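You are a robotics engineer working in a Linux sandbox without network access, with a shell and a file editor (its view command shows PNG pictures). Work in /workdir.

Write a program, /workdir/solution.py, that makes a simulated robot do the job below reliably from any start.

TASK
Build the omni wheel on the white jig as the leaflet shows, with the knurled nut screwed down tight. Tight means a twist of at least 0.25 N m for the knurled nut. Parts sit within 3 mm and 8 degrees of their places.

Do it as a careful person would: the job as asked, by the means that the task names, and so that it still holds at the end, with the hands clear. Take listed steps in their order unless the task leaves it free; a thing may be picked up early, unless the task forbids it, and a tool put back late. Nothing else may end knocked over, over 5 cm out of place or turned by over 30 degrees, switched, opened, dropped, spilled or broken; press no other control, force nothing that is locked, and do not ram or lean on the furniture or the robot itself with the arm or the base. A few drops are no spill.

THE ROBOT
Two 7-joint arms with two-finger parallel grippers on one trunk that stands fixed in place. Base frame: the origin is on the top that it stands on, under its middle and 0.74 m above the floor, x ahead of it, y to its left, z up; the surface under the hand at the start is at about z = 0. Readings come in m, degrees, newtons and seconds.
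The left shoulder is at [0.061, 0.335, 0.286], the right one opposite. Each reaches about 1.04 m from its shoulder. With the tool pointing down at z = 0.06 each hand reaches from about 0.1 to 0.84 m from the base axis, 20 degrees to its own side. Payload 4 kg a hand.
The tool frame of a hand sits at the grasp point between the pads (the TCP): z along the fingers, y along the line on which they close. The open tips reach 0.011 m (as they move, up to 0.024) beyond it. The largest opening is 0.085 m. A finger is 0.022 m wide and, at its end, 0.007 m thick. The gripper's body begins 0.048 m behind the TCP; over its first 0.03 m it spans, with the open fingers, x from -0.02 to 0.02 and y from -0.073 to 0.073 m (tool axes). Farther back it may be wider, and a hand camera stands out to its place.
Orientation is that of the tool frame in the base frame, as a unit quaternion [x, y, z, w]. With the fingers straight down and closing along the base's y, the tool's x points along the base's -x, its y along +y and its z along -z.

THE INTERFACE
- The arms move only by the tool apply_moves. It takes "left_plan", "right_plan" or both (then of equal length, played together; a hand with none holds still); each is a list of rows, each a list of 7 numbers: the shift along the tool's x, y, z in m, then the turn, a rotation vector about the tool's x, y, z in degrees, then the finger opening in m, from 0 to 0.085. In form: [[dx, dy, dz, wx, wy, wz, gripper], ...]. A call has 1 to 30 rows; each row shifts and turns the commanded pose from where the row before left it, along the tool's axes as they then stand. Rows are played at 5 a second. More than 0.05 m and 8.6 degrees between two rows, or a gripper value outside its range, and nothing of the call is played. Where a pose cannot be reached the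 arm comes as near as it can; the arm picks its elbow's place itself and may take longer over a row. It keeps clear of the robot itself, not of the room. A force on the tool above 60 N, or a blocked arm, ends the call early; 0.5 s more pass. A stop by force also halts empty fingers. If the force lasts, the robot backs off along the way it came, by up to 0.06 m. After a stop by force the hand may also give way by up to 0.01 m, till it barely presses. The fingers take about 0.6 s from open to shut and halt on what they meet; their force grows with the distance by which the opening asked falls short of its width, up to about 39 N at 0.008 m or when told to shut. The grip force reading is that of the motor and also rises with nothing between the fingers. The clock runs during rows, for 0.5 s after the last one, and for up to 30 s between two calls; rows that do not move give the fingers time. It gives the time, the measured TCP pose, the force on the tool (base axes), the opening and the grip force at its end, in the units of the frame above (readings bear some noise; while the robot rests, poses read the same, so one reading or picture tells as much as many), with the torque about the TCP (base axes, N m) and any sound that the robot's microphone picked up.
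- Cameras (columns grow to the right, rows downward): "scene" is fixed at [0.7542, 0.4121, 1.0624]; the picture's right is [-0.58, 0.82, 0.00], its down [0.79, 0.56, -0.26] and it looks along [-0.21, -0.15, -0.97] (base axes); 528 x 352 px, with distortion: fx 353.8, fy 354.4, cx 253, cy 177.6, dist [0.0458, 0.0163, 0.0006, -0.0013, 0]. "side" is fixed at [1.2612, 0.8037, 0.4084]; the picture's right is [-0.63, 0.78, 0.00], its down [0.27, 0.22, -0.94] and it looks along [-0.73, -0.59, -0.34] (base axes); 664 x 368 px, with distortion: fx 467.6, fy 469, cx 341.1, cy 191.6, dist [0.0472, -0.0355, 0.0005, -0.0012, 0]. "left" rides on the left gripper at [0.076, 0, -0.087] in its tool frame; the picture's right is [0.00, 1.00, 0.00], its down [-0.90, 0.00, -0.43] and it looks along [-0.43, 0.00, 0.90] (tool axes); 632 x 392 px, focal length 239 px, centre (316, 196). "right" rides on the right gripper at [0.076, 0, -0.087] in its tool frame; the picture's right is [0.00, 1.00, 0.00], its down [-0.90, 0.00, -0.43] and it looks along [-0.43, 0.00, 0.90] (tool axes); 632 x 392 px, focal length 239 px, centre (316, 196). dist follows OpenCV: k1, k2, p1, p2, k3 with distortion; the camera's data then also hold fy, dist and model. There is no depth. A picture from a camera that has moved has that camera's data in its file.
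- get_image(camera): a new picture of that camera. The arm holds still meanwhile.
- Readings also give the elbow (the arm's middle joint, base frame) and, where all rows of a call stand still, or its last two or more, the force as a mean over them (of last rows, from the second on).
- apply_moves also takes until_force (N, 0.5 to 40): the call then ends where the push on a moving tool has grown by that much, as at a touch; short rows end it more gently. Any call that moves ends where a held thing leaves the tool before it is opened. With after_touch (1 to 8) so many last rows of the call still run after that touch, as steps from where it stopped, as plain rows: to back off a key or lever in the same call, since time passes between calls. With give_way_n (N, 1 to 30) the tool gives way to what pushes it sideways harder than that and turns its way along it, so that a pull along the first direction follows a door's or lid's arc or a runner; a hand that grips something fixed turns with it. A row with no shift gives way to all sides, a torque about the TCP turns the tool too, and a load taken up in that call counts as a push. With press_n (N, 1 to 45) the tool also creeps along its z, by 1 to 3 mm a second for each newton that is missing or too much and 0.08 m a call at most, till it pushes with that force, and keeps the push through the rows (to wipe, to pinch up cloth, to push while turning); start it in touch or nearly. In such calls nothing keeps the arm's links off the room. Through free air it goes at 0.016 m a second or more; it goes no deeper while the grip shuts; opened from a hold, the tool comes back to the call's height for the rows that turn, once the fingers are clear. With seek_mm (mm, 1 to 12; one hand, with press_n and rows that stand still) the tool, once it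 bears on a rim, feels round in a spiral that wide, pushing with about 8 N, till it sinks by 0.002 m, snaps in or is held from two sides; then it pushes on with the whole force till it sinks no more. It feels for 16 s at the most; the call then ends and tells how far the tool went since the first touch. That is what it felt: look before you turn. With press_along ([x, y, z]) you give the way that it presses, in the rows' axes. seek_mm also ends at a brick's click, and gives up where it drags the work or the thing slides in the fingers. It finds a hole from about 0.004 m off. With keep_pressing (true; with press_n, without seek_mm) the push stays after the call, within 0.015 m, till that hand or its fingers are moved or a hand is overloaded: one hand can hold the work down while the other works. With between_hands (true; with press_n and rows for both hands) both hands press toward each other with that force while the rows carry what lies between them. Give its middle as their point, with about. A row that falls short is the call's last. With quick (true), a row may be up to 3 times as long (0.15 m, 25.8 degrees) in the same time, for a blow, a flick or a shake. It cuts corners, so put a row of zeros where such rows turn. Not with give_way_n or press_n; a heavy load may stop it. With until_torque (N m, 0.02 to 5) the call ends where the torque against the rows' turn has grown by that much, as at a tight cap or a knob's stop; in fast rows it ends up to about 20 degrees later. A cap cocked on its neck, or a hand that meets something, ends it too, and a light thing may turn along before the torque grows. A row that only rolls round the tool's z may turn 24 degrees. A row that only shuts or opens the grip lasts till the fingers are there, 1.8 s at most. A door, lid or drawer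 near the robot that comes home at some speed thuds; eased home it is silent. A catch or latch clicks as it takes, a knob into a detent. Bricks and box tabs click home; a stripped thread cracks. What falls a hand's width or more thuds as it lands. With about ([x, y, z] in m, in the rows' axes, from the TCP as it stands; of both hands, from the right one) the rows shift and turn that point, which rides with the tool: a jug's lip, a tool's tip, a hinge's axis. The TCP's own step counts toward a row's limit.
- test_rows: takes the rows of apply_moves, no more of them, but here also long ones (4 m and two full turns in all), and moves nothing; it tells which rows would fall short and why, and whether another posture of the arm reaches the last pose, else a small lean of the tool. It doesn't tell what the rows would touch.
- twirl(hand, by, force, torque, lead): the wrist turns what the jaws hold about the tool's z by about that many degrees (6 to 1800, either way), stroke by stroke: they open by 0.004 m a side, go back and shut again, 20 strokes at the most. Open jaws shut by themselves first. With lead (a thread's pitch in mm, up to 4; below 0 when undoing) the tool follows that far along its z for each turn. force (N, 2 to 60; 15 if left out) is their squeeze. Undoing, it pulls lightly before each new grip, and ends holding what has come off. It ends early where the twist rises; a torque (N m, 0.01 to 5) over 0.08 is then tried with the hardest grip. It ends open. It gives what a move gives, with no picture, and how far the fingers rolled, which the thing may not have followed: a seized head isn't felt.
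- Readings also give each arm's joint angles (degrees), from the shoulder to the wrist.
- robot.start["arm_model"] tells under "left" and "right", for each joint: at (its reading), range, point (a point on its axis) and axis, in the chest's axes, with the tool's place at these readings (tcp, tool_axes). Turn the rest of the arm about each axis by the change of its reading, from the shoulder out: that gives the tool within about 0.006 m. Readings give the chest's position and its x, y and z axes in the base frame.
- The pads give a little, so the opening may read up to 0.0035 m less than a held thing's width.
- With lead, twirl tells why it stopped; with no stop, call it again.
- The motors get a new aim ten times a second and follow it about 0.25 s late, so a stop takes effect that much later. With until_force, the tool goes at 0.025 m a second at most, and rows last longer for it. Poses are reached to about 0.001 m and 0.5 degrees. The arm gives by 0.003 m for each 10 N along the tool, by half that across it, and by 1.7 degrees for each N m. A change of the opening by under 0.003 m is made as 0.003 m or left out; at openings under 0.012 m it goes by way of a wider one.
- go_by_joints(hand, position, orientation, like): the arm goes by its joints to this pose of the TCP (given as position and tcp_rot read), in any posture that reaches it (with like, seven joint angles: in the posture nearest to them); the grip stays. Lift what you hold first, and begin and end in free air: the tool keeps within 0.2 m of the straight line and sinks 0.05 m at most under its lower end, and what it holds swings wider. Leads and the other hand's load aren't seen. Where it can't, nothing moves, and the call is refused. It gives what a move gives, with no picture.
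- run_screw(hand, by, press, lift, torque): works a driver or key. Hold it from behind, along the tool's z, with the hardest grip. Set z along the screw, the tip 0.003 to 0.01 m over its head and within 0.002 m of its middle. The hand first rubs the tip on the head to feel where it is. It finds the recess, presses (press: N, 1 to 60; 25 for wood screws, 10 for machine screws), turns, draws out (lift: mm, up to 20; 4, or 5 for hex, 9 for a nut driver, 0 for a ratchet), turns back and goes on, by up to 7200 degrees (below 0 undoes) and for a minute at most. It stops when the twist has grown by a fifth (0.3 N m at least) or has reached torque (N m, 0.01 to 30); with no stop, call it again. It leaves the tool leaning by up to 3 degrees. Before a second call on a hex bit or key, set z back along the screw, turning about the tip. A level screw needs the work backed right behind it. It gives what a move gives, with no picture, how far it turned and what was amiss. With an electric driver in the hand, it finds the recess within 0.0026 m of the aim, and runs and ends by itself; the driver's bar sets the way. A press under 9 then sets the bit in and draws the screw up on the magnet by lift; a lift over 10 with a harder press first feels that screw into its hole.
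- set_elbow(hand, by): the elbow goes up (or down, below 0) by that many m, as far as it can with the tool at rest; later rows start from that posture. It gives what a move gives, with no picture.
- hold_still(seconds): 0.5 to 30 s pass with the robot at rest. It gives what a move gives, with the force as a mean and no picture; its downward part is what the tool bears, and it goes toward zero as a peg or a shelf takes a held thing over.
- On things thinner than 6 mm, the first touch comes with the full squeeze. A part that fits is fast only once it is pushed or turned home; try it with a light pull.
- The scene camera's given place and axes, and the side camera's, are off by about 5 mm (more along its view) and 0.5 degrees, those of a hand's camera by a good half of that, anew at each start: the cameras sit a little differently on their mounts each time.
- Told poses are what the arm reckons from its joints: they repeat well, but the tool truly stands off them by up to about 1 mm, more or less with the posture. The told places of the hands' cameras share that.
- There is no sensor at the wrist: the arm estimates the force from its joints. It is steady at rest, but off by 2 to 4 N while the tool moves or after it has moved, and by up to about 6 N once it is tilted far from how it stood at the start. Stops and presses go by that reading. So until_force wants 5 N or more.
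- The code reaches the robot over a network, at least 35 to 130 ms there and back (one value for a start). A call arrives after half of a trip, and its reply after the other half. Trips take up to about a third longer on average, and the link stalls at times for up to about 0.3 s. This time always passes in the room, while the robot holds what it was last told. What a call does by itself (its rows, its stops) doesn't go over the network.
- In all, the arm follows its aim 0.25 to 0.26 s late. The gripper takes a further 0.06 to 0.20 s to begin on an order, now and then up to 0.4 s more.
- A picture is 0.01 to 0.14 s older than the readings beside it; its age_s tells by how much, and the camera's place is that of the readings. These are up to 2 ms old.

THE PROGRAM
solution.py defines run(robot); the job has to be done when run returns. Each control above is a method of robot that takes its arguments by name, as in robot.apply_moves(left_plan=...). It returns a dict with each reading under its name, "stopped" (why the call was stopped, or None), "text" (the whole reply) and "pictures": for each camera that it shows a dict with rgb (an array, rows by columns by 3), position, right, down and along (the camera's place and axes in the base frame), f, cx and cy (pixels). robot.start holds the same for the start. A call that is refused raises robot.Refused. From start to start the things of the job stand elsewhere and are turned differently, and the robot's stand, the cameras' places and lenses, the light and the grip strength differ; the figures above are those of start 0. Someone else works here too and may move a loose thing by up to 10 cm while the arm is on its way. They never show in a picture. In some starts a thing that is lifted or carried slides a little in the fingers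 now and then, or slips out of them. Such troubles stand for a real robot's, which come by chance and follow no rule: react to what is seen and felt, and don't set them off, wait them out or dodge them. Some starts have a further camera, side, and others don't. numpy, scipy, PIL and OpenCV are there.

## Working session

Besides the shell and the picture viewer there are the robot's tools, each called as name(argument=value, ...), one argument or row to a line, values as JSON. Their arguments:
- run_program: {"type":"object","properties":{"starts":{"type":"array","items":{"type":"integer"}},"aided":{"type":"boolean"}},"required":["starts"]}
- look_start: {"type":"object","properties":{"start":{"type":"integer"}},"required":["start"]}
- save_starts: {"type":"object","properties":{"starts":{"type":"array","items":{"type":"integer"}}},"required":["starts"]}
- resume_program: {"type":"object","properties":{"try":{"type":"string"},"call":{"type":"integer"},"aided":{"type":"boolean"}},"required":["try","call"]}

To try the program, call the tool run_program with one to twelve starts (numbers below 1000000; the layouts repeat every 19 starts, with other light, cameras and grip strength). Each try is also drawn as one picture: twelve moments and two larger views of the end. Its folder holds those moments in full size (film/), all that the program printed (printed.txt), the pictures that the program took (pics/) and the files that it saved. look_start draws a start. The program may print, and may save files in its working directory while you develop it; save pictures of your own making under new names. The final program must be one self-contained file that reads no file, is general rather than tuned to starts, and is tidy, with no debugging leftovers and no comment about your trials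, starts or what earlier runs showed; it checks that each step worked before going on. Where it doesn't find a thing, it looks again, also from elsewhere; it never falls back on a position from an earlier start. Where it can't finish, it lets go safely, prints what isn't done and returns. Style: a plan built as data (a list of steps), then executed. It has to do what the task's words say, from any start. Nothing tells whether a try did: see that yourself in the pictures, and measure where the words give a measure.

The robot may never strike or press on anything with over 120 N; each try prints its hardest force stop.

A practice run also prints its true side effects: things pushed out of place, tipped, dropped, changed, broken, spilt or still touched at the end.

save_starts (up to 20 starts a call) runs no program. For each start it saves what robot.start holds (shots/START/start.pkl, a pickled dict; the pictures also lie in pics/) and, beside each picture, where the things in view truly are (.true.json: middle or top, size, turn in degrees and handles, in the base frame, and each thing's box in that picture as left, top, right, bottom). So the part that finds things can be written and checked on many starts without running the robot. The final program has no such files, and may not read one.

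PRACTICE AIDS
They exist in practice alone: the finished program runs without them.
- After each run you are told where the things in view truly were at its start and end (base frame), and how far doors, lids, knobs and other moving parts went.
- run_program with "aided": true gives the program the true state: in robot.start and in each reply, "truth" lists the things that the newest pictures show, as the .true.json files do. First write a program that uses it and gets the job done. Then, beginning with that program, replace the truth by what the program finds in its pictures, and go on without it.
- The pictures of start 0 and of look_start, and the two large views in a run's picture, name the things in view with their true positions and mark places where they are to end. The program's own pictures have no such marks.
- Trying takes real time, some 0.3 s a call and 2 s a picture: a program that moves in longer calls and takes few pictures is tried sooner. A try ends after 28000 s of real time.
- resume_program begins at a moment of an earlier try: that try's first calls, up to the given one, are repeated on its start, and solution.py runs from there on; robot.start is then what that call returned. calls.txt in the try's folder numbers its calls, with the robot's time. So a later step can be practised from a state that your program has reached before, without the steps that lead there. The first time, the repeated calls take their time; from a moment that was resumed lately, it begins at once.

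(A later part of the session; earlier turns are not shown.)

```bash
cd /workdir/dev; cat a_geom.py b1_shapes.py b2_parts.py c1_vision.py
```

```text
"""Builds the omni wheel on its jig: hub, five rollers, middle plate, five rollers, cover, washer, nut.

Every part is found in pictures, fitted with a model of its edges, gripped, measured again in the
hand over its place, lowered by feel and checked. Lengths are in m and angles in degrees, except in
the tables of shapes, which are in mm. A pose is a 4 x 4 matrix in the base frame.
"""
import functools
import itertools
from collections import namedtuple

import cv2
import numpy as np
from scipy.optimize import least_squares
from scipy.spatial import ConvexHull
from scipy.spatial.transform import Rotation

MM = 0.001
UP = np.array([0.0, 0.0, 1.0])
WIDE = 0.085


class Trouble(Exception):
    """Something didn't go as planned; the step may be tried again."""


# ---------------------------------------------------------------- geometry

def turn(vector):
    return Rotation.from_rotvec(vector, degrees=True).as_matrix()


def turn_of(matrix):
    return Rotation.from_matrix(matrix).as_rotvec(degrees=True)


def heading(angle):
    return np.array([np.cos(np.radians(angle)), np.sin(np.radians(angle)), 0.0])


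def bearing(vector):
    return float(np.degrees(np.arctan2(vector[1], vector[0])))


def wrap(angle, period=360.0):
    return (angle + period / 2) % period - period / 2


def length(vectors):
    return np.linalg.norm(vectors, axis=-1)


def unit(vectors):
    return vectors / np.maximum(length(vectors), 1e-12)[..., None]


def ramp(value, zero, one):
    return np.clip((value - zero) / (one - zero), 0.0, 1.0)


def pose(position=(0, 0, 0), axes=np.eye(3)):
    matrix = np.eye(4)
    matrix[:3, :3], matrix[:3, 3] = axes, position
    return matrix


def level(x=0.0, y=0.0, z=0.0, yaw=0.0):
    return pose((x, y, z), turn(UP * yaw))


def shifted(matrix, shift):
    return pose(shift) @ matrix


def carry(matrix, points):
    return points @ matrix[:3, :3].T + matrix[:3, 3]


def inverse(matrix):
    return np.linalg.inv(matrix)


def yaw_of(matrix):
    return bearing(matrix[:3, 0])


def angle_between(a, b):
    return float(np.degrees(np.arccos(np.clip(a @ b, -1, 1))))


def box(x, y, z, step):
    """Points that fill the box with these three ranges."""
    ticks = [np.linspace(a, b, int(np.ceil(abs(b - a) / step)) + 1) for a, b in (x, y, z)]
    return np.stack(np.meshgrid(*ticks, indexing="ij"), -1).reshape(-1, 3)


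# ---------------------------------------------------------------- shapes of the parts (mm)

def circle(radius, middle=(0, 0), corners=48):
    angles = np.arange(corners) * 2 * np.pi / corners
    return np.c_[np.cos(angles), np.sin(angles)] * radius + middle


def pentagon(apothem):
    return circle(apothem / np.cos(np.pi / 5), corners=5)


def star(half_pocket, first_pocket):
    """A plate's outline, from the line between the middle of a pocket and the middle of an arm."""
    half = np.c_[half_pocket, np.zeros(len(half_pocket))]
    sector = np.r_[half[::-1] * [1, -1, 1], half]
    return np.concatenate([sector @ turn(UP * (first_pocket + 72 * k)).T for k in range(5)])[:, :2]


def prism(outline, bottom, top, hole=None):
    return [(bottom, outline), (top, outline)], hole


def lathe(profile, hole=None):
    corners = int(np.clip(4 * max(radius for _, radius in profile), 10, 60))
    return [(z, circle(radius, corners=corners)) for z, radius in profile], hole


class Shape:
    """A part's model, made of solids that are stacks of outlines: its edges and what lies inside it."""
    CELL, REACH, SPACING = 0.25, 70.0, 1.6

    def __init__(self, solids, axes=np.eye(3)):
        self.axes = axes
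        size = int(2 * self.REACH / self.CELL)
        self.low, self.high = np.full((size, size), 1e3), np.full((size, size), -1e3)
        edges = []
        for levels, hole in solids:
            self._fill(levels, hole)
            edges += self._edges(levels)
            if hole is not None:
                edges += self._edges([(levels[0][0], hole[::-1]), (levels[-1][0], hole[::-1])])
        self.points, self.tangents, self.face_a, self.face_b = np.array(edges).transpose(1, 0, 2) @ axes.T
        self.points *= MM
        self.sharp = (self.face_a * self.face_b).sum(1) < 0.8
        self.extent = np.array([self.points.min(0), self.points.max(0)])
        self.middle, self.radius = UP * self.extent[:, 2].mean(), length(self.points[:, :2]).max()
        grid = box(*(self.extent + [[1.5 * MM], [-1.5 * MM]]).T, step=np.ptp(self.extent, axis=0).max() / 20)
        self.body = grid[self.holds(grid)]

    def _fill(self, levels, hole):
        def area(outline):
            corners = np.round(((outline + self.REACH) / self.CELL - 0.5) * 16).astype(np.int32)
            return cv2.fillPoly(np.zeros(self.low.shape, np.uint8), [corners], 1, shift=4) > 0

        for (z0, outline0), (z1, outline1) in zip(levels, levels[1:]):
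            inside = area((outline0 + outline1) / 2)
            if hole is not None:
                inside &= ~area(hole)
            self.low[inside] = np.minimum(self.low[inside], z0)
            self.high[inside] = np.maximum(self.high[inside], z1)

    def _edges(self, levels):
        """Points along the edges of a stack, each with its direction and the two faces' normals."""
        rings = np.array([np.c_[outline, np.full(len(outline), z)] for z, outline in levels])
        onward = np.roll(rings, -1, 1)
        sides = unit(np.cross(onward[:-1] - rings[:-1], rings[1:] - rings[:-1]))
        cap = np.broadcast_to(UP, (1,) + sides.shape[1:])
        lines = [(rings, onward, np.r_[-cap, sides], np.r_[sides, cap]),
                 (rings[:-1], rings[1:], np.roll(sides, 1, 1), sides)]
        samples = []
        for group in lines:
            for start, end, face_a, face_b in zip(*(part.reshape(-1, 3) for part in group)):
                count = max(1, round(length(end - start) / self.SPACING))
                samples += [(start + (end - start) * (k + 0.5) / count, unit(end - start), face_a, face_b)
                            for k in range(count)]
        return samples

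    def holds(self, points):
        """Which of these points (m, in the part's frame) lie inside the part."""
        local = points @ self.axes / MM
        cell = np.clip((local[..., :2] + self.REACH) / self.CELL, 0, len(self.low) - 1).astype(int)
        cell = cell[..., 1], cell[..., 0]
        return (self.low[cell] < local[..., 2]) & (local[..., 2] < self.high[cell])


POCKET = [(22.9, 8.85), (37.0, 17.9), (56.9, 17.9), (56.0, 24.45), (53.9, 28.7)]
SEATED_POCKET = POCKET[:2] + [(47.5, 17.9), (47.5, 24.45), (53.6, 24.45), (53.6, 17.9)] + POCKET[2:]
BARREL = [(z, 12.05 - 2.35 * (z / 16.4) ** 2) for z in np.linspace(-16.4, 16.4, 13)]
SCREWS = [prism(circle(3.3, 36 * heading(72 * k)[:2], 12), 5.2, 6.2) for k in range(5)]

SHAPES = {
    "jig": Shape([lathe([(0, 45.9), (5.2, 45.9)]), lathe([(5.2, 22.1), (20, 22.1)]), prism(pentagon(7.4), 20, 29.5)]
                 + SCREWS),
    "hub": Shape([prism(star(SEATED_POCKET, 0), 0, 11), prism(pentagon(12.7), 11, 42.4),
                  lathe([(42.4, 5.9), (61.6, 5.9), (62.6, 5.1)])]),
    "middle": Shape([prism(star(POCKET, 0), 0, 9.5, pentagon(13.5)),
                     prism(star(SEATED_POCKET, 36), 9.5, 25, pentagon(13.5))]),
    "cover": Shape([prism(star(POCKET, 36), 0, 8, pentagon(13.5))]),
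    "washer": Shape([lathe([(0, 20.9), (8, 20.9)], circle(6.6, corners=24))]),
    "nut": Shape([lathe([(4.5, 18.8), (14.2, 18.8)], circle(6.4, corners=24))]),
    "roller": Shape([lathe(BARREL), lathe([(-23.2, 2.5), (23.2, 2.5)])], axes=turn([90, 0, 0])),
}


# ---------------------------------------------------------------- the gripper's shape

def tip_reach(opening):
    """How far the finger tips reach beyond the TCP; they move on an arc."""
    return 0.011 + 0.05715 * (np.sqrt(1 - (opening / 2 / 0.05715 - 0.096) ** 2) - 0.7627)


def gripper_blocks(opening):
    """The gripper as convex blocks in the tool frame, each given by its corners."""
    face, tip = opening / 2 / MM, tip_reach(opening) / MM
    sections = [  # half width in x, then corners in (y, z)
        (11, [(face, tip), (face + 6.5, tip), (face, tip - 38), (face + 6.5, tip - 38)]),
        (7.5, [(face + 6, tip - 6.5), (face + 13, tip - 6.5), (face, tip - 45), (face + 13, tip - 45)]),
        (19.5, [(face, tip - 39), (face + 14, tip - 39), (6, -85), (20, -85)]),
        (13.5, [(face + 10, tip - 40), (face + 31, tip - 44), (face + 31, tip - 55), (66, -74), (40, -80)]),
    ]
    blocks = [[(x, side * y, z) for x in (-half, half) for y, z in corners]
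              for half, corners in sections for side in (-1, 1)]
    blocks.append([(x, y, z) for x, z in ((-20, -48), (20, -48), (-37, -78), (37, -78)) for y in (-35, 35)])
    return [np.array(block) * MM for block in blocks]


# ---------------------------------------------------------------- pictures

GOOD_FIT = 0.3


def camera_of(picture):
    axes = np.array([picture["right"], picture["down"], picture["along"]]).T
    return pose(picture["position"], Rotation.from_matrix(axes).as_matrix())


class View:
    """One picture with its camera. A hand's camera is placed by the tool's pose, and the gripper is masked."""

    def __init__(self, picture, arm=None):
        self.rgb = np.asarray(picture["rgb"], np.float32)
        self.light = (self.rgb / 255) ** 2.2
        self.focal = np.array([picture["f"], picture.get("fy", picture["f"])])
        self.centre = np.array([picture["cx"], picture["cy"]]) - 0.5
        self.bend = np.asarray(picture.get("dist", np.zeros(5)), float)
        self.told = arm.tool @ arm.camera if arm else camera_of(picture)
        self.correct(arm.mount if arm else np.zeros(6))
        self.clear = np.zeros(self.rgb.shape[:2], np.uint8)
        self.clear[2:-2, 2:-2] = 1
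        if arm:
            self.tool, self.opening = arm.tool, arm.width
            for block in gripper_blocks(arm.width):
                self.cover(carry(arm.tool, block), margin=2 if arm.mount.any() else 10)

    def colours(self):
        return colours_of(self)

    def correct(self, mount):
        """Applies how the camera truly sits: a shift and a turn, in its own axes."""
        self.camera = self.told @ pose(mount[:3], turn(mount[3:]))
        self.eye = self.camera[:3, 3]

    def project(self, points):
        local = (points - self.eye) @ self.camera[:3, :3]
        flat = np.clip(local[..., :2] / np.maximum(local[..., 2:], 1e-4), -50, 50)
        if self.bend.any():
            k1, k2, p1, p2, k3 = self.bend
            x, y = flat[..., 0], flat[..., 1]
            r2 = np.minimum(x * x + y * y, 1.5)
            flat = flat * (1 + r2 * (k1 + r2 * (k2 + r2 * k3)))[..., None] + np.stack(
                [2 * p1 * x * y + p2 * (r2 + 2 * x * x), p1 * (r2 + 2 * y * y) + 2 * p2 * x * y], -1)
        return flat * self.focal + self.centre

    def cover(self, corners, margin):
        """Marks what a convex thing with these corners hides."""
        hull = cv2.convexHull(np.round(self.project(corners)).astype(np.int32))
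        cv2.fillConvexPoly(self.clear, hull, 0)
        cv2.polylines(self.clear, [hull], True, 0, 2 * margin)

    @staticmethod
    def sample(image, pixels, smooth=cv2.INTER_LINEAR):
        """The image's values at these pixels (any shape by 2); zero outside it."""
        flat = pixels.reshape(-1, 2).astype(np.float32)
        rows = np.resize(flat, (len(flat) // 512 + 1, 512, 2))
        values = cv2.remap(image, rows, None, smooth).reshape(-1, *image.shape[2:])
        return values[:len(flat)].reshape(pixels.shape[:-1] + image.shape[2:])

    def shows(self, points, things=()):
        """Which points are in the picture and hidden neither by the gripper nor by these (shape, pose)."""
        seen = self.sample(self.clear, self.project(points), cv2.INTER_NEAREST) > 0
        steps = np.r_[np.arange(0.7, 20, 0.9), np.arange(20, 80, 2.0)][:, None] * MM
        for shape, where in things:
            local = carry(inverse(where), points[seen])
            rays = unit(carry(inverse(where), self.eye) - local)
            seen[seen] = ~shape.holds(local[:, None] + rays[:, None] * steps).any(1)
        return seen


class Edges:
    """The edges of a shape that a view should show, and the picture's edges that lie near each of them."""
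    STEP = 0.5

    def __init__(self, view, shape, where, axes, spread, others):
        rotation = where[:3, :3]
        to_eye = carry(inverse(where), view.eye) - shape.points
        front_a, front_b = (shape.face_a * to_eye).sum(1) > 0, (shape.face_b * to_eye).sum(1) > 0
        use = np.flatnonzero((front_a != front_b) | (shape.sharp & front_a))
        lifted = shape.points[use] + 0.45 * MM * unit(shape.face_a[use] + shape.face_b[use])
        use = use[view.shows(carry(where, lifted), [(shape, where), *others])]
        points = carry(where, shape.points[use])
        pixels = view.project(points)
        along = unit(view.project(points + shape.tangents[use] @ rotation.T * 0.1 * MM) - pixels)
        across = along[:, ::-1] * [1, -1]
        arms = points - carry(where, shape.middle)
        moves = [np.broadcast_to(axis, arms.shape) for axis in axes.T]
        moves += [np.cross(axis, arms) * np.radians(1) for axis in axes.T]
        self.gain = np.stack([((view.project(points + 0.01 * move * size) - pixels) * across).sum(1) * 100
                              for move, size in zip(moves, spread)], 1)
        self.view, self.local, self.pixels, self.along, self.across = view, shape.points[use], pixels, along, across

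    def search(self, reach):
        """Finds the strongest steps in colour within so many pixels across each edge."""
        offsets = np.arange(-reach - 1.5, reach + 1.6, self.STEP)
        lines = self.pixels[:, None] + self.across[:, None] * offsets[:, None]
        colour = sum(View.sample(self.view.light, lines + self.along[:, None] * side, cv2.INTER_CUBIC)
                     for side in (-1, 0, 1)) / 3
        slope = length(colour[:, 2:] - colour[:, :-2])
        contrast = slope / (colour[:, 1:-1].mean(2) + 0.04)
        before, here, after = slope[:, :-2], slope[:, 1:-1], slope[:, 2:]
        peak = (here > before) & (here >= after) & (View.sample(self.view.clear, lines[:, 2:-2]) > 0)
        strength = peak * contrast[:, 1:-1] ** 2 / (contrast[:, 1:-1] ** 2 + 0.35 ** 2)
        place = offsets[2:-2] + self.STEP * (before - after) / np.minimum(2 * (before + after - 2 * here), -1e-6)
        best = np.argsort(-strength, axis=1)[:, :7]
        self.found, self.strength = np.take_along_axis(place, best, 1), np.take_along_axis(strength, best, 1)


class Fit:
    """The pose near a guess at which a shape's edges lie on the edges in the views.

    spread tells how uncertain the guess is: three shifts (mm) and three turns along the given axes.
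    """

    def __init__(self, views, shape, guess, spread, axes=np.eye(3), others=()):
        self.views, self.shape, self.guess, self.axes, self.others = views, shape, guess, axes, others
        self.spread = np.array(spread, float) * [MM, MM, MM, 1, 1, 1]
        self.state, self.quality, self.pose, self.count = np.zeros(6), 0.0, guess, 0
        for wide, blurs in ((True, (1.5, 1.0)), (False, (1.2, 0.9, 0.7)), (False, (0.7, 0.6, 0.6))):
            if not self._look(wide):
                self.quality = 0.0
                return
            step = self._scan() if wide else np.zeros(6)
            for blur in blurs:
                step = self._refine(step, blur)
            self.state = self.state + step
            self.pose = self._pose_at(self.state)
            self.quality = float(self._match(step, 0.8).max(1).mean())

    def _pose_at(self, state):
        change = state * self.spread
        pivot = carry(self.guess, self.shape.middle)
        return pose(pivot + self.axes @ change[:3], turn(self.axes @ change[3:])) @ shifted(self.guess, -pivot)

    def _look(self, wide):
        self.edges = [Edges(view, self.shape, self.pose, self.axes, self.spread, self.others) for view in self.views]
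        self.edges = [edges for edges in self.edges if len(edges.pixels)]
        self.count = sum(len(edges.pixels) for edges in self.edges)
        if self.count < 30:
            return False
        self.gain = np.concatenate([edges.gain for edges in self.edges])
        self.reach = int(np.clip(3 * np.percentile(length(self.gain), 90), 4, 30)) if wide else 4
        for edges in self.edges:
            edges.search(self.reach)
        self.found = np.concatenate([edges.found for edges in self.edges])
        self.strength = np.concatenate([edges.strength for edges in self.edges])
        return True

    def _match(self, step, blur):
        return self.strength * np.exp(-0.5 * ((self.found - (self.gain @ step)[:, None]) / blur) ** 2)

    def _scan(self):
        """Tries many poses, then more round the best ones."""
        random = np.random.default_rng(0)
        rows = random.permutation(self.count)[:400]
        offsets = np.arange(-self.reach, self.reach + 0.1, Edges.STEP)
        trials = random.normal(size=(2500, 6)) * 1.3
        for blur, keep, jitter in ((max(1.5, self.reach / 9), 40, 0.3), (1.4, 15, 0.12), (1.0, 1, 0.0)):
            miss = (self.found[rows, None] - offsets[:, None]) / blur
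            table = (self.strength[rows, None] * np.exp(-0.5 * miss ** 2)).max(2)
            column = np.round((trials @ self.gain[rows].T + self.reach) / Edges.STEP).astype(int)
            score = table[np.arange(len(rows)), np.clip(column, 0, len(offsets) - 1)].mean(1)
            best = trials[np.argsort(0.003 * (trials ** 2).sum(1) - score)[:keep]]
            trials = np.r_[best, np.repeat(best, 1200 // keep, 0) + random.normal(size=(1200, 6)) * jitter]
        return best[0]

    def _refine(self, step, blur):
        for _ in range(3):
            match = self._match(step, blur)
            self.weight = match.max(1)
            self.target = np.take_along_axis(self.found, match.argmax(1)[:, None], 1)[:, 0]
            pull = self.gain.T * self.weight
            self.sureness = pull @ self.gain + np.eye(6)
            step = np.linalg.solve(self.sureness, pull @ self.target - self.state)
        return step
```

```bash
cd /workdir/dev; cat c2_finding.py d2_room.py; cat t27.py; cat ../solution.py | head -60
```

```text
# ---------------------------------------------------------------- finding things by colour and outline

Look = namedtuple("Look", "colour height turns")
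LOOKS = {  # the height (mm) at which the outline lies, and the turns that look different
    "jig": Look("white", 5, [0]),
    "hub": Look("white", 9, range(0, 72, 8)),
    "middle": Look("red", 19, range(0, 72, 8)),
    "cover": Look("blue", 6, range(0, 72, 8)),
    "washer": Look("yellow", 6, [0]),
    "nut": Look("yellow", 10, [0]),
    "roller": Look("black", 17, range(0, 180, 15)),
}
DISCS = ("washer", "nut")
Sighting = namedtuple("Sighting", "score kind pose view")


def colours_of(view):
    """How much each pixel has of each colour that matters, judged against the green of the table."""
    logs = np.log(cv2.GaussianBlur(view.rgb, (0, 0), 0.6) + 12)
    hue, light = logs[..., ::2] - logs[..., 1:2], logs.mean(2)
    green, usual = np.array([-0.22, -0.19]), 5.0
    for _ in range(3):
        table = (length(hue - green) < 0.12) & (view.clear > 0) & (light > 4.2)
        if table.any():
            green, usual = np.median(hue[table], 0), np.median(light[table])
    hue, light = hue - green, light - usual
    redder, bluer = hue[..., 0], hue[..., 1]
    colours = {
        "table": ramp(length(hue), 0.18, 0.11) * ramp(light, -1.3, -0.9) * ramp(light, 0.5, 0.35),
        "wood": ramp(length(hue - [0.35, -0.1]), 0.2, 0.12) * ramp(light, -0.8, -0.4),
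        "white": ramp(length(hue - [0.2, 0.16]), 0.2, 0.13) * ramp(light, -0.15, 0.15),
        "black": ramp(length(hue - [0.23, 0.13]), 0.28, 0.18) * ramp(light, -0.1, -0.35),
        "red": ramp(redder, 0.35, 0.55) * ramp(bluer, -0.3, -0.15),
        "blue": ramp(bluer - redder, 0.1, 0.25) * ramp(bluer, 0.1, 0.2),
        "yellow": ramp(bluer, -0.15, -0.3) * ramp(redder, 0.0, 0.1),
    }
    glint = 0.6 * colours["white"]
    colours["red"], colours["blue"] = np.maximum(colours["red"], glint), np.maximum(colours["blue"], glint)
    colours["yellow"] = np.maximum(colours["yellow"], glint + 0.6 * colours["wood"])
    colours["ground"] = np.maximum(colours["table"], colours["wood"])
    return {name: (image * view.clear).astype(np.float32) for name, image in colours.items()}


def has_its_colour(view, kind, where, others=()):
    """Whether a part's colour shows where the part is thought to be. White in the shade can't be told."""
    points, colour = carry(where, SHAPES[kind].body[::3]), LOOKS[kind].colour
    shares = View.sample(view.colours[colour], view.project(points[view.shows(points, others)]))
    return colour == "white" or shares.sum() > 0.5 * len(shares)


class Chart:
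    """A grid over the part of the room that the arms reach, onto which pictures are laid."""

    def __init__(self, cell):
        self.cell = cell
        x, y = np.meshgrid(np.arange(-0.2, 1.2, cell), np.arange(-0.5, 0.5, cell))
        self.points = np.stack([x, y, 0 * x], -1)

    def lay(self, view, names, height):
        pixels = view.project(self.points + UP * height).astype(np.float32)
        return [cv2.remap(view.colours[name], pixels, None, cv2.INTER_LINEAR) for name in names]

    def room_in(self, mask):
        """How far each cell of a mask lies from its border."""
        return cv2.distanceTransform(mask.astype(np.uint8), cv2.DIST_L2, 3) * self.cell

    def stencil(self, radius, yaw):
        """The points of a square patch of the grid, as a thing that is turned by yaw has them."""
        ticks = np.arange(-int(radius / self.cell), int(radius / self.cell) + 1) * self.cell
        x, y = np.meshgrid(ticks, ticks)
        return np.stack([x, y, 0 * x], -1) @ turn(UP * yaw)

    def matches(self, own, ground, stencils, least):
        """(score, pose) where own colour fills a stencil's inside and the ground shows round it."""
        def share(image, mask):
            return cv2.filter2D(image, -1, mask.astype(np.float32) / mask.sum(), borderType=cv2.BORDER_CONSTANT)

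        best, yaws = np.zeros_like(own), np.zeros_like(own)
        for yaw, inside, outside in stencils:
            score = share(own, inside) * share(ground, outside)
            yaws[score > best] = yaw
            best = np.maximum(best, score)
        peaks = (best > least) & (best == cv2.dilate(best, np.ones((9, 9))))
        found = [(float(score), level(*point, yaw)) for score, point, yaw in zip(best[peaks], self.points[peaks], yaws[peaks])]
        return sorted(found, key=lambda match: -match[0])


FINE, COARSE = Chart(0.002), Chart(0.005)


@functools.lru_cache(maxsize=None)
def stencils_of(kind):
    shape, stencils = SHAPES[kind], []
    for yaw in LOOKS[kind].turns:
        points = FINE.stencil(shape.radius + 0.014, yaw)
        inside = np.any([shape.holds(points + UP * z) for z in np.linspace(*shape.extent[:, 2], 15)[1:-1]], 0)
        if kind == "roller":
            inside &= np.abs(points[..., 1]) < 0.016
        apart = FINE.room_in(~inside)
        outside = (apart > 0.0025) & (apart < 0.011)
        if kind in ("middle", "washer", "nut"):
            outside &= length(points) > shape.radius
        stencils.append((yaw, inside, outside))
    return stencils


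def sightings(views, kinds, least=0.3):
    """Where these views seem to show parts of these kinds, the likeliest first."""
    found = []
    for view in views:
        for kind in kinds:
            look = LOOKS[kind]
            own, ground = FINE.lay(view, (look.colour, "ground" if kind == "roller" else "table"), look.height * MM)
            found += [Sighting(score, kind, where, view)
                      for score, where in FINE.matches(own, ground * (1 - own), stencils_of(kind), least)]
    return sorted(found, key=lambda sighting: -sighting.score)


def seen_as(views, colour, height=0.0):
    """For each view, how much each cell of the coarse chart has of a colour."""
    return np.array([COARSE.lay(view, [colour], height)[0] for view in views])


def find_leaflet(views, facing):
    """Points on the leaflet and its stand. It faces a given place, and is known by its edge on the table."""
    width, depth, height, lean = 0.42, 0.193, 0.265, 0.135
    table = seen_as(views, "table").max(0)
    paper = seen_as(views, "white").max(0) * (1 - table)
    stencils = []
    for yaw in range(0, 360, 2):
        x, y, _ = np.moveaxis(COARSE.stencil(width / 2 + 0.04, yaw), -1, 0)
        beyond = np.maximum(np.abs(x) - width / 2, -y)
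        stencils.append((yaw, (beyond < 0) & (y < 0.05), (beyond > 0) & (beyond < 0.02) & (y < 0.04)))
    face = box((-width / 2, width / 2), (0, 0), (0, height), 0.01)
    face[:, 1] = face[:, 2] * lean / height
    for _, where in COARSE.matches(paper, table, stencils, 0.3):
        if carry(inverse(where), facing)[1] < -0.05:
            print("leaflet", _, carry(where, np.array([0, depth / 2, 0])).round(3), yaw_of(where))  # dev
            return carry(where, np.r_[face, box((-width / 2, width / 2), (lean, depth), (0, 0.2), 0.02)])
    return None


def find_tray(views):
    """Points that fill the wooden tray."""
    wood = (seen_as(views, "wood", 0.012).max(0) > 0.5) & (seen_as(views, "table", 0.012).max(0) < 0.5)
    outlines, _ = cv2.findContours(wood.astype(np.uint8), cv2.RETR_EXTERNAL, cv2.CHAIN_APPROX_SIMPLE)
    inside = np.zeros(wood.shape, np.uint8)
    for outline in sorted(outlines, key=cv2.contourArea)[-1:]:
        if cv2.contourArea(outline) * COARSE.cell ** 2 > 0.005:
            cv2.fillConvexPoly(inside, cv2.convexHull(outline), 1)
    return np.concatenate([COARSE.points[inside > 0] + UP * z for z in (0.008, 0.02)])


# ---------------------------------------------------------------- the things on the table, and ways between them

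class Thing:
    """A part or the jig. Once built in, it has a seat on another thing."""

    def __init__(self, kind, where):
        self.kind, self.shape, self.pose, self.home = kind, SHAPES[kind], where, where
        self.base = self.seat = None

    @property
    def place(self):
        return self.pose[:3, 3]

    def cloud(self):
        return carry(self.pose, np.r_[self.shape.points[::2], self.shape.body])


class Solid:
    """Convex blocks that move with the tool."""

    def __init__(self, blocks):
        self.blocks, self.corners = blocks, np.concatenate(blocks)
        self.planes = [np.unique(ConvexHull(block).equations.round(6), axis=0) for block in blocks]

    def gap(self, tool, obstacles):
        """The least room left to the table and to obstacles (points, each with its own margin)."""
        local = carry(inverse(tool), obstacles[:, :3])
        near = ((local > self.corners.min(0) - 0.05) & (local < self.corners.max(0) + 0.05)).all(1)
        gaps = [((local[near] @ planes[:, :3].T + planes[:, 3]).max(1) - obstacles[near, 3]).min(initial=0.03)
                for planes in self.planes]
        return min(*gaps, carry(tool, self.corners)[:, 2].min())


@functools.lru_cache(maxsize=None)
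def bare_hand(opening):
    camera, wrist = box((0.03, 0.1), (-0.03, 0.03), (-0.125, -0.072), 1), box((-0.045, 0.045), (-0.045, 0.045), (-0.35, -0.085), 1)
    return Solid(gripper_blocks(opening) + [camera, wrist])


def hand_solid(opening, load=None):
    """The hand, and with it the outline of a load given as (shape, pose in the hand)."""
    hand = bare_hand(round(opening, 3))
    if load is None:
        return hand
    shape = load[0]
    outline = box(*shape.extent.T, 1) if shape is SHAPES["roller"] else post((0, 0), shape.radius, *shape.extent[:, 2])
    return Solid(hand.blocks + [carry(load[1], outline)])


def with_margin(points, margin):
    return np.c_[points, np.full(len(points), margin)]


def post(middle, radius, bottom, top):
    """Points on an upright cylinder."""
    ring = circle(radius, middle, 20)
    return np.concatenate([np.c_[ring, np.full(len(ring), z)] for z in np.linspace(bottom, top, 2 + int((top - bottom) / 0.015))])


ROBOT_POSTS = np.r_[post((0.06, 0.33), 0.048, 0, 0.25), post((0.06, -0.33), 0.048, 0, 0.25),
                    post((0.02, 0), 0.05, 0, 0.1), post((0.02, 0), 0.025, 0.1, 0.5)]


class Room:
    """What is known of the table: things, the leaflet on its stand and the roller tray."""

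    def __init__(self):
        self.things, self.leaflet, self.tray = [], np.zeros((0, 3)), np.zeros((0, 3))
        self.space = np.zeros(COARSE.points.shape[:2])

    @property
    def jig(self):
        return self.things[0]

    def loose(self, kind=None):
        return [thing for thing in self.things if thing.base is None and thing.kind != "jig" and kind in (None, thing.kind)]

    def built(self, kind=None):
        return [thing for thing in self.things if (thing.base or thing.kind == "jig") and kind in (None, thing.kind)]

    def thing_at(self, kind, where):
        """The loose thing of a kind that is noted near a pose, or else a new one there."""
        near = [thing for thing in self.loose(kind) if length(thing.place - where[:3, 3]) < 0.02]
        if not near:
            self.things.append(Thing(kind, where))
        return near[0] if near else self.things[-1]

    def survey(self, views, wanted):
        """Finds the loose parts of a list of kinds, and what else is on the table. Tells whether all were found."""
        leaflet = find_leaflet(views, self.jig.place)
        self.leaflet = self.leaflet if leaflet is None else leaflet
        table, self.tray = seen_as(views, "table").max(0) > 0.5, find_tray(views)
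        self.things, missing = self.built(), list(wanted)
        for sighting in sightings(views, set(wanted), 0.45):
            thing = self.identify(sighting) if missing else None
            if thing and thing.kind in missing:
                missing.remove(thing.kind)
                self.things.append(thing)
                table |= length((COARSE.points - thing.place)[..., :2]) < thing.shape.radius + 0.01
        self.space = COARSE.room_in(cv2.morphologyEx(table.astype(np.uint8), cv2.MORPH_CLOSE, np.ones((3, 3))))
        print("survey", missing, [(t.kind, *(t.place * 1000).round().astype(int).tolist(), round(yaw_of(t.pose))) for t in self.loose()])  # dev
        return not missing

    def identify(self, sighting):
        """The new thing that a sighting shows, if it is none of the known ones and its edges bear it out."""
        _, kind, where, view = sighting
        place, radius = where[:3, 3], SHAPES[kind].radius
        if (any(length((thing.place - place)[:2]) < max(radius, thing.shape.radius) for thing in self.things)
                or not view.shows(place[None] + UP * LOOKS[kind].height * MM,
                                  [(thing.shape, thing.pose) for thing in self.things])[0]):
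            return None
        if kind == "roller":
            in_tray = (length((self.tray - place)[:, :2]) < 0.008).any()
            where = shifted(where, UP * (0.018 if in_tray else 0.012))
        guesses = [(kind, where)]
        if kind == "middle":  # its two layers of arms look alike from above
            guesses.append((kind, where @ level(yaw=36)))
        if kind in DISCS:
            guesses = [(disc, where) for disc in DISCS]
        fits = [(kind, Fit([view], SHAPES[kind], guess, (3, 3, 0.5, 0, 0, 5 * (kind not in DISCS))))
                for kind, guess in guesses]
        kind, fit = max(fits, key=lambda pair: pair[1].quality)
        print("     id", [(k, round(f.quality, 2)) for k, f in fits]) if len(fits) > 1 else 0  # dev
        return Thing(kind, level(*fit.pose[:2, 3], where[2, 3], yaw_of(fit.pose))) if fit.quality > GOOD_FIT else None

    def free_spots(self, thing, near):
        """Places on the table where a thing can be put down, the nearest first."""
        radius = thing.shape.radius
        spots = COARSE.points[::3, ::3][self.space[::3, ::3] > radius + 0.025]
        others = np.concatenate([other.cloud() for other in self.things if other is not thing])
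        for spot in sorted(spots, key=lambda spot: length(spot - near)):
            if (length(spot - self.jig.place) > radius + 0.1
                    and length((others - spot)[:, :2]).min() > radius + 0.025):
                yield spot

    def update(self, thing, where):
        """Notes a new pose of a thing, and of the rollers that it bears."""
        thing.pose = where
        for roller in self.built("roller"):
            if roller.base is thing:
                roller.pose = where @ roller.seat

    def around(self, thing):
        """The shapes and poses of the other things that may hide this one."""
        return [(other.shape, other.pose) for other in self.things
                if other is not thing and length(other.place - thing.place) < 0.16]

    def obstacles(self, without=None, tray=True):
        clouds = [thing.cloud() for thing in self.things if thing is not without] + [self.tray] * tray
        return np.r_[with_margin(np.concatenate(clouds + [np.zeros((0, 3))]), 0.0), with_margin(np.r_[self.leaflet, ROBOT_POSTS], 0.01)]

    def route(self, arm, goal, solid, without=None):
        """Goals for the arm that lead to this one, as low and as straight as the things in the way allow."""
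        obstacles, ends = self.obstacles(without), (arm.aim, goal)
        end_gaps = [solid.gap(end, obstacles) for end in ends]

        def clear(tool, widening):
            wanted = min(gap + widening * length(tool[:3, 3] - end[:3, 3]) for gap, end in zip(end_gaps, ends))
            return arm.reaches(tool, spare=-0.006) and solid.gap(tool, obstacles) > min(wanted, 0.012) - 0.001

        start, end = arm.stance(arm.aim, arm.roll), arm.stance(goal)
        across = np.cross(UP, unit((end - start)[:3] * [1, 1, 0]))
        choices = itertools.product((0.2, 0.0), np.arange(0.03, 0.36, 0.015), (0, 0.08, -0.08, 0.16, -0.16))
        for widening, height, detour in sorted(choices, key=lambda choice: choice[1] + abs(choice[2]) - 9 * choice[0]):
            first, last = (shifted(tool, UP * max(0.0, height - tool[2, 3])) for tool in ends)
            half = (start + end) / 2
            half = pose((first[:3, 3] + last[:3, 3]) / 2 + across * detour, tool_axes(half[3], half[4:]))
            goals = [first] * int(height > start[2]) + [half] * (detour != 0) + [last] * int(height > end[2]) + [goal]
            if all(clear(tool, widening) for tool in arm.way(goals, 0.012)):
                return goals
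        raise Trouble("there is no free way")


import sys; sys.path.insert(0,'dev')
from lib import *
P=pickle.load(open(sys.argv[1]+'/pics.pkl','rb')); ims=[]; prev=None; acc=0
v0=lv('013_start104',74); M=inverse(v0.told)@v0.camera; mount=np.r_[M[:3,3],turn_of(M[:3,:3])]
ang=np.arange(0,360,0.25)
for name,p in P:
    v=View(p); v.correct(mount)
    f=Fit([v],SHAPES['nut'],level(0.505,0.2018,0.0708),(1.5,1.5,1,0,0,0)); c=f.pose[:3,3]
    ring=np.stack([c+np.c_[np.cos(np.radians(ang)),np.sin(np.radians(ang)),0*ang]*r*MM+UP*0.0142 for r in np.arange(15,19.6,0.25)])
    im=View.sample(v.rgb,v.project(ring),cv2.INTER_CUBIC); ims.append(im)
    s=np.log(im[8:14].mean((0,2))+10); s=s-cv2.blur(s[None],(61,1))[0]
    F=np.fft.rfft(s); k=np.argmax(np.abs(F[14:60]))+14
    print(name,c.round(4),round(f.quality,2),k,[(kk,round(-np.degrees(np.angle(F[kk]))/kk,1),round(abs(F[kk]))) for kk in (int(sys.argv[2]),)])
Image.fromarray(np.concatenate([np.repeat(i,2,0) for i in ims]).clip(0,255).astype(np.uint8)).save('t.png')
import numpy as np, pickle
from scipy.spatial.transform import Rotation
def run(robot):
    h='left'; pics=[]
    def go(rows,**k):
        r=robot.apply_moves(left_plan=rows,**k); return r
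    def yaw(r): 
        x=Rotation.from_quat(r[h+'_tcp_rot']).as_matrix()[:,0]; return np.degrees(np.arctan2(x[1],x[0]))
    def say(w,r): print(w,r['t'],r.get('fingers rolled'),r.get('strokes'),r['left_position'],round(yaw(r)),r['left_grip_width'],r['stopped'])
    def pic(name):
        r=robot.get_image(camera='left'); pics.append((name,r['pictures']['left'])); pickle.dump(pics,open('pics.pkl','wb')); return r
    O=0.057
    r=go([[0,0,-0.002,0,0,0,O]]+[[0,0,0,0,0,-15,O]]*4); pic('start'); y0=yaw(r); z0=r['left_position'][2]
    for by,force,tq in ((60,15,0.08),(60,15,0.2),(60,15,0.3),(60,15,0.45),(60,15,0.45),(60,40,0.45),(60,60,0.45),(150,15,0.45),(150,15,0.6),(300,15,0.6)):
        r=robot.twirl(hand='left',by=by,force=force,torque=tq,lead=1.75); say((by,force,tq),r)
        d=(yaw(r)-y0+270)%360-270; n=int(abs(d)/20)+1
        go([[0,0,r['left_position'][2]-z0,0,0,0,O]]+[[0,0,0,0,0,d/n,O]]*n+[[0,0,0,0,0,0,O]]); pic((by,force,tq))
    r=go([[0,0,-0.01,0,0,0,O]]*4)
```

```bash
cd /workdir; python3 dev/t27.py runs/019_start104 24; cat runs/019_start104/printed.txt | head -40; ls
```

```text
start [0.5054 0.2018 0.0702] 0.56 22 [(24, np.float32(5.1), 23)]
(60, 15, 0.08) [0.5056 0.2018 0.07  ] 0.59 26 [(24, np.float32(-2.4), 23)]
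(60, 15, 0.2) [0.5054 0.2016 0.0703] 0.58 25 [(24, np.float32(1.8), 29)]
(60, 15, 0.3) [0.5052 0.2014 0.0703] 0.59 26 [(24, np.float32(0.2), 26)]
(60, 15, 0.45) [0.5052 0.2018 0.0701] 0.55 25 [(24, np.float32(-1.7), 37)]
(60, 15, 0.45) [0.5055 0.2015 0.0703] 0.55 25 [(24, np.float32(-1.8), 28)]
(60, 40, 0.45) [0.5053 0.2017 0.0703] 0.6 25 [(24, np.float32(-2.1), 24)]
(60, 60, 0.45) [0.5051 0.2018 0.0703] 0.53 25 [(24, np.float32(-1.8), 35)]
(150, 15, 0.45) [0.5052 0.2016 0.0702] 0.55 25 [(24, np.float32(-3.7), 34)]
(150, 15, 0.6) [0.5052 0.2015 0.0702] 0.58 25 [(24, np.float32(-4.1), 29)]
(300, 15, 0.6) [0.5053 0.2018 0.0703] 0.58 25 [(24, np.float32(-5.7), 21)]
(60, 15, 0.08) 673.9 12.0 2 [0.5053, 0.2018, 0.1005] 170 0.0572 the twist at the wrist rose to the torque asked for
(60, 15, 0.2) 687.7 12.0 2 [0.5056, 0.2017, 0.1009] 171 0.0572 the twist at the wrist rose to the torque asked for
(60, 15, 0.3) 701.4 11.0 2 [0.5051, 0.2016, 0.1007] 169 0.0572 the twist at the wrist rose to the torque asked for
(60, 15, 0.45) 710.5 60.0 1 [0.505, 0.2012, 0.1006] 131 0.0572 None
(60, 15, 0.45) 719.9 60.0 1 [0.5047, 0.2021, 0.1009] 130 0.0572 None
(60, 40, 0.45) 729.5 60.0 1 [0.5049, 0.2019, 0.1009] 131 0.0568 None
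(60, 60, 0.45) 739.1 60.0 1 [0.5053, 0.2022, 0.0998] 131 0.0568 None
(150, 15, 0.45) 759.8 150.0 2 [0.5055, 0.2014, 0.1016] 161 0.0568 None
(150, 15, 0.6) 780.2 150.0 2 [0.5048, 0.2015, 0.101] 161 0.0568 None
(300, 15, 0.6) 817.6 300.0 3 [0.5057, 0.2021, 0.1014] -108 0.0564 None
__pycache__
dev
m_scene.png
pics
runs
shots
solution.py
start0
t.png
t0.png
t1.png
```

View /workdir/t.png

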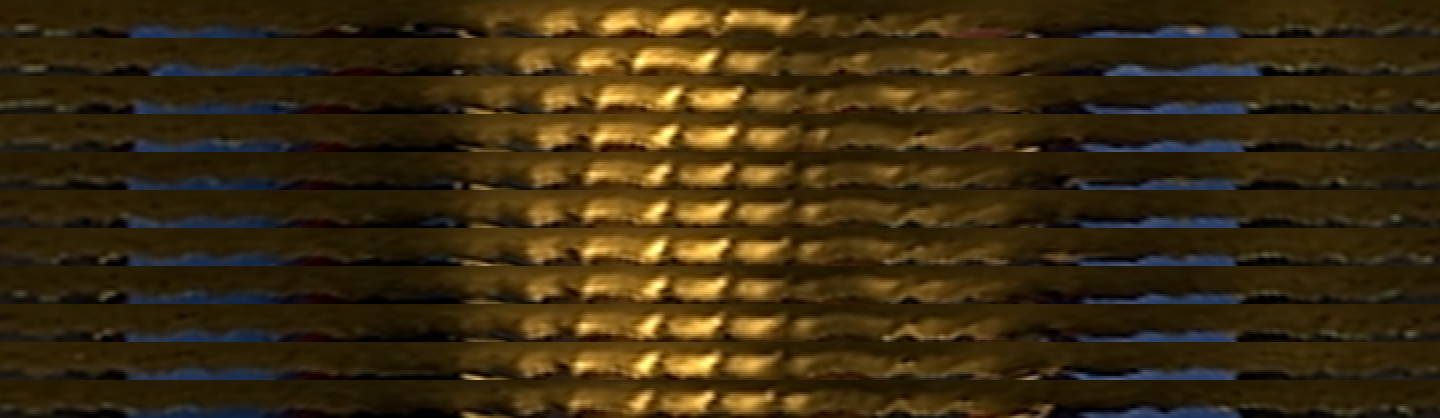

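```bash
cd /workdir; grep -n "no free way" -B14 -A16 runs/013_start108/log.txt | cut -c1-220; echo ------; grep -n "SLID" -B8 -A10 runs/013_start117/log.txt | cut -c1-200
```

```text
230-  v52 held washer [477.6 224.1  95. ] yaw 6.0 d [-0.4 -0.2  0.4  0.2 -0.2 -0. ] q 0.59 n 103
231-  v52 wide washer [477.3 224.3  94.4] yaw 6.0 d [-0.7 -0.1  1.   0.  -1.1  0. ] q 0.59 n 103
232-  v52 measure hub [505.  201.7  19.3] yaw 36.0 d [-0.2 -0.2 -0.2  0.   0.   0.2] q 0.45 n 196
233-    lower 15  err [ 0.4 -0.   0. ] F [0.9, -0.1, -0.2] w 0.0412 t 386.7 
234-    lower 8  err [ 0.2  0.1 -0.6] F [-0.1, 0.3, -1.3] w 0.0412 t 387.8 
235-    lower 0  err [0.2 0.3 0. ] F [0.8, 0.3, 0.6] w 0.0412 t 389.0 
236-    let go washer  err [0.1 0.2 0. ] F [0.7, 0.5, 0.9] w 0.0512 t 390.2 [  4  38 -18 100  16  45   9]
237-  v53 measure washer [505.5 202.1  63.3] yaw 36.0 d [ 0.6  0.1  0.1  0.   0.  -0. ] q 0.75 n 115
238-   seat miss [0.55 0.06 0.06]
239-STEP nut started on the stud 392.9
240-  v54 measure nut [788.7 -58.3   0.1] yaw 0.0 d [0.5 0.5 0.1 0.  0.  0. ] q 0.56 n 138
241-    down 0.008  err [ 0.3 -0.3  0.3] F [0.0, -0.4, 0.5] w 0.054 t 401.1 
242-    down 0.0  err [ 0.3 -0.2  0.6] F [0.4, 0.6, 0.0] w 0.054 t 402.1 
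243-    gripped nut (36,) err [ 0.2 -0.2  0.4] F [0.4, 0.4, 0.4] w 0.038 t 403.9 [  9  81 -38  30   6  54  62]
244:nut started on the stud: there is no free way
245-  snap v55
246-  v56 held nut [701.  114.8  41.3] yaw 9.3 d [ 0.9 -0.2 -0.2  0.1  1.7  0. ] q 0.58 n 100
247-  v56 wide nut [701.1 114.4  41.8] yaw 9.3 d [ 1.2 -0.2 -0.6  0.   4.5  0. ] q 0.55 n 95
248-    lower 7  err [ 0.5 -0.6  0. ] F [0.3, -0.5, -0.6] w 0.038 t 415.5 
249-    lower 3  err [ 0.  -0.1  0. ] F [0.0, -0.7, 0.3] w 0.038 t 416.7 
250-    lower 0  err [ 0.4 -0.1  0.6] F [0.9, 0.1, 0.7] w 0.038 t 417.6 
251-    let go nut  err [ 0.3 -0.  -0.5] F [0.5, 0.5, 1.5] w 0.0481 t 418.8 [-15  64 -39  79   8  26  60]
252-  v57 measure nut [505.1 201.8  80.3] yaw 36.0 d [0. 0. 0. 0. 0. 0.] q 0.00 n 0
253-      rejected
254-  v58 measure nut [507.5 201.4  79.6] yaw 36.0 d [ 1.8 -1.8 -0.6  0.   0.  -0. ] q 0.19 n 140
255-      rejected
256-  v59 measure nut [505.6 203.9  79.5] yaw 35.9 d [ 1.7  1.4 -0.8 -0.   0.  -0.1] q 0.20 n 139
257-      rejected
258-  v60 measure nut [504.  199.8  79.6] yaw 36.1 d [-2.  -1.  -0.7  0.   0.   0.1] q 0.19 n 139
259-      rejected
260-leaflet 0.8427606821060181 [ 0.493 -0.051  0.   ] -172.0
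------
178-   seat miss [-0.18 -0.5  -0.04]
179-STEP roller 4 in the middle plate 294.2
180-  v42 measure roller [ 844.2 -174.8   17.8] yaw 178.9 d [ 0.  -0.5 -0.2  0.   0.   0.9] q 0.57 n 141
181-    down 0.008  err [0.  0.3 0.4] F [-1.3, -0.3, 0.4] w 0.0296 t 300.9 
182-    down 0.0  err [-0.4  0.1  0.2] F [-1.5, -1.6, 0.4] w 0.0296 t 301.9 
183-    gripped roller (18,) err [-0.4 -0.  -0.1] F [-1.7, -1.6, 0.4] w 0.0232 t 303.3 [12 72 -6 35 12 56 71]
184-  v43 held roller [ 480.6 -249.7   97.6] yaw 71.9 d [ 0.6  0.   0.2  0.  -0.1  0. ] q 0.23 n 86
185-  v43 wide roller [ 476.9 -249.    99.3] yaw 72.0 d [-3.2 -0.  -1.5  0.   1.4 -0. ] q 0.54 n 81
186:      SLID
187-  v43 measure middle [ 495.2 -201.6   30.8] yaw -0.1 d [ 0.1 -0.4 -0.1 -0.  -0.  -0. ] q 0.66 n 882
188-    lower 9  err [0.3 0.3 0.5] F [-1.4, -0.5, -0.4] w 0.0232 t 313.2 
189-    lower 3  err [-0.3 -0.  -0.1] F [-2.6, -1.1, 0.1] w 0.0232 t 314.3 
190-    lower 0  err [-0.6  0.1 -0.3] F [-1.9, -0.9, -0.9] w 0.0232 t 315.3 
191-    let go roller  err [-0.4 -0.  -0.3] F [-2.1, -1.3, -0.5] w 0.0288 t 316.4 [ -4  34  -2 115 -32  32  13]
192-  v44 measure middle [ 495.4 -201.3   30.8] yaw 0.6 d [ 0.2  0.2  0.   0.  -0.   0.6] q 0.69 n 942
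193-  v44 measure roller [ 480.2 -250.    52.6] yaw -107.4 d [ 0.4  0.1 -0.1  0.   0.   0. ] q 0.51 n 116
194-   seat miss [ 0.38  0.07 -0.13]
195-STEP roller 5 in the middle plate 319.0
196-  v45 measure roller [ 844.  -258.4   18. ] yaw -1.6 d [ 0.1  2.6 -0.   0.   0.  -3.2] q 0.58 n 137
```

```bash
cd /workdir; cat dev/lib.py dev/fake.py dev/xed.py; ls runs; du -sh runs; df -h . | tail -1
```

```text
import pickle,glob,sys,time,json
from PIL import Image,ImageDraw
import os
_src=''.join(open('/workdir/dev/'+f).read() for f in sorted(os.listdir('/workdir/dev')) if f[0] in 'abcde' and f.endswith('.py') and ('_' in f[:3]))
exec(compile(_src,'sol','exec'))
np.set_printoptions(suppress=True,linewidth=200)
def pk(f):
    d=pickle.load(open(f,'rb')); return list(d['pictures'].values())[0] if 'pictures' in d else d
import types
def fakearm(tool,told,mount,w): return types.SimpleNamespace(tool=tool,camera=inverse(tool)@told,mount=mount,width=w)
def load(f,mount=np.zeros(6)):
    d=pk(f); return View(d,fakearm(pose(d['tp'],d['tR']),camera_of(d),mount,d['w']))
def mont(ims,out,cols=3,labels=None):
    w,h=ims[0].size; W=Image.new('RGB',(w*cols,h*((len(ims)+cols-1)//cols)))
    for k,im in enumerate(ims):
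        im=im.copy()
        if labels: ImageDraw.Draw(im).text((3,3),str(labels[k]),fill=(255,255,0))
        W.paste(im,((k%cols)*w,(k//cols)*h))
    W.save(out)
def draw(view,fits,half=110,size=480,ctr=None,mask=True):
    fits=fits if isinstance(fits,list) else [fits]
    c=view.project(carry(fits[0].pose,fits[0].shape.middle)) if ctr is None else np.array(ctr,float)
    s=size/2/half; M=np.array([[s,0,size/2-s*c[0]],[0,s,size/2-s*c[1]]])
    im=cv2.warpAffine(view.rgb,M,(size,size),flags=cv2.INTER_CUBIC).clip(0,255).astype(np.uint8)
    if mask:
        m=cv2.warpAffine(view.clear,M,(size,size)); im[(m==0)]=(im[m==0]*0.7+[0,0,50]).astype(np.uint8)
    for f in fits:
        e=Edges(view,f.shape,f.pose,f.axes,f.spread,f.others)
        if not len(e.pixels): continue
        e.search(4); w=(e.strength*np.exp(-0.5*(e.found/0.8)**2)).max(1)
        for p,ww in zip(e.pixels@M[:,:2].T+M[:,2],w):
            cv2.circle(im,tuple(np.round(p*16).astype(int)),14,(0,255,255) if ww>0.35 else (255,0,255),-1,cv2.LINE_AA,4)
    return Image.fromarray(im)
def desc(f):
    T=f.pose; return f"{(T[:3,3]*1000).round(2)} yaw {yaw_of(T):.2f} tilt {T[2,:2].round(3)*57.3} q {f.quality:.2f} n {f.count}"
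def lv(run,n,mount=None):
    d=pickle.load(open(glob.glob(f'/workdir/runs/{rn(run)}/v{n:03d}.pkl')[0],'rb')); t=d['told']
    if mount is None:
        M=inverse(t)@d['camera']; mount=np.r_[M[:3,3],turn_of(M[:3,:3])]
    return View(dict(rgb=d['rgb'],position=t[:3,3],right=t[:3,0],down=t[:3,1],along=t[:3,2],f=d['focal'][0],cx=d['centre'][0]+.5,cy=d['centre'][1]+.5),fakearm(d['tool'],t,mount,d['opening']))
def lf(run,n,what,kind):
    k,guess,p,spread,axes,others=pickle.load(open(glob.glob(f'/workdir/runs/{rn(run)}/v{n:03d}_{what}_{kind}.fit')[0],'rb'))
    class F: pass
    f=F(); f.shape=SHAPES[k]; f.guess=guess; f.pose=p; f.spread=spread; f.axes=axes; f.others=[(SHAPES[a],b) for a,b in others]; f.sp=spread/[MM,MM,MM,1,1,1]
    return f
def bright(v,g=0.55):
    v.rgb=255*(v.rgb/255)**g; return v
def rn(run): return run if isinstance(run,str) else '%03d_*'%run
# dry run of the planner without a robot, from saved lookouts or truth
import sys; sys.path.insert(0,'dev')
from t17 import *
class R: pass
def mk(s):
    r=R(); r.start=pickle.load(open(f'shots/{s}/start.pkl','rb')); T=truth(s); job=Job(r); room=job.room
    room.things=[Thing('jig',level(*T[-1][1][:2],0,0))]
    for k,c,yaw in T[:-1]:
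        if k=='leaflet':
            face=box((-0.21,0.21),(0,0),(0,0.265),0.01); face[:,1]=face[:,2]*0.135/0.265
            room.leaflet=carry(level(*c[:2],0,yaw)@level(0,-0.0965),np.r_[face,box((-0.21,0.21),(0.135,0.193),(0,0.2),0.02)])
        else: room.things.append(Thing(k,level(*c[:2],0.018*(k=='roller'),yaw)))
    P=np.array([t.place for t in room.loose('roller')])
    room.tray=box((P[:,0].min()-0.025,P[:,0].max()+0.025),(P[:,1].min()-0.03,P[:,1].max()+0.03),(0.008,0.02),0.008)
    X=COARSE.points; free=(np.abs(X[...,1])<0.38)&(X[...,0]>-0.08)&(X[...,0]<1.08)
    for Q in (room.tray,room.leaflet,ROBOT_POSTS):
        i=np.round((Q[:,:2]-[-0.2,-0.5])/0.005).astype(int); m=np.zeros(free.shape,np.uint8); m[i[:,1],i[:,0]]=1; free&=cv2.dilate(m,np.ones((4,4)))==0
    room.space=COARSE.room_in(free)
    return job
def put(arm,tool):
    arm.aim=arm.tool=tool; arm.roll=-arm.side*(arm.stance(tool)[3]-bearing(arm.to_wrist(tool)))
if __name__=='__main__':
  for s in range(19):
    job=mk(s); t=time.time(); out=[]; arm=job.arm
    for k in ('hub','middle','cover','washer','nut'):
        put(arm,pose(job.room.jig.place+UP*0.11,tool_axes(0)))
        th=job.room.loose(k)[0]; g=job.best_grasp(th); out.append((k,g and g.tilt,g and g.hold.width))
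        if g is not None:
            try: out.append(len(job.room.route(job.arm,backed(g.tool,0.06),hand_solid(0.07))))
            except Trouble as e: out.append('NOWAY')
    print(s,out,'%.1fs'%(time.time()-t))
def sub(p,old,new,cnt=1):
    p='/workdir/dev/'+p; s=open(p).read(); assert s.count(old)>=1,(p,old); open(p,'w').write(s.replace(old,new,cnt))
def between(p,a,b,new):
    p='/workdir/dev/'+p; s=open(p).read(); i=s.index(a); j=s.index(b,i) if b else len(s); open(p,'w').write(s[:i]+new+s[j:])
002_start0
003_start0
004_start6
005_start6
006_start6
007_start6
008_start6
009_start6
010_start2
010_start3
011_start11
011_start12
011_start13
011_start22
011_start37
011_start7
012_start2
012_start6
013_start100
013_start102
013_start104
013_start106
013_start108
013_start109
013_start113
013_start117
014_start104
015_start104
016_start104
017_start104
018_start104
019_start104
1.4G	runs
/dev/vda        252G  2.8G   79G   4% /
```

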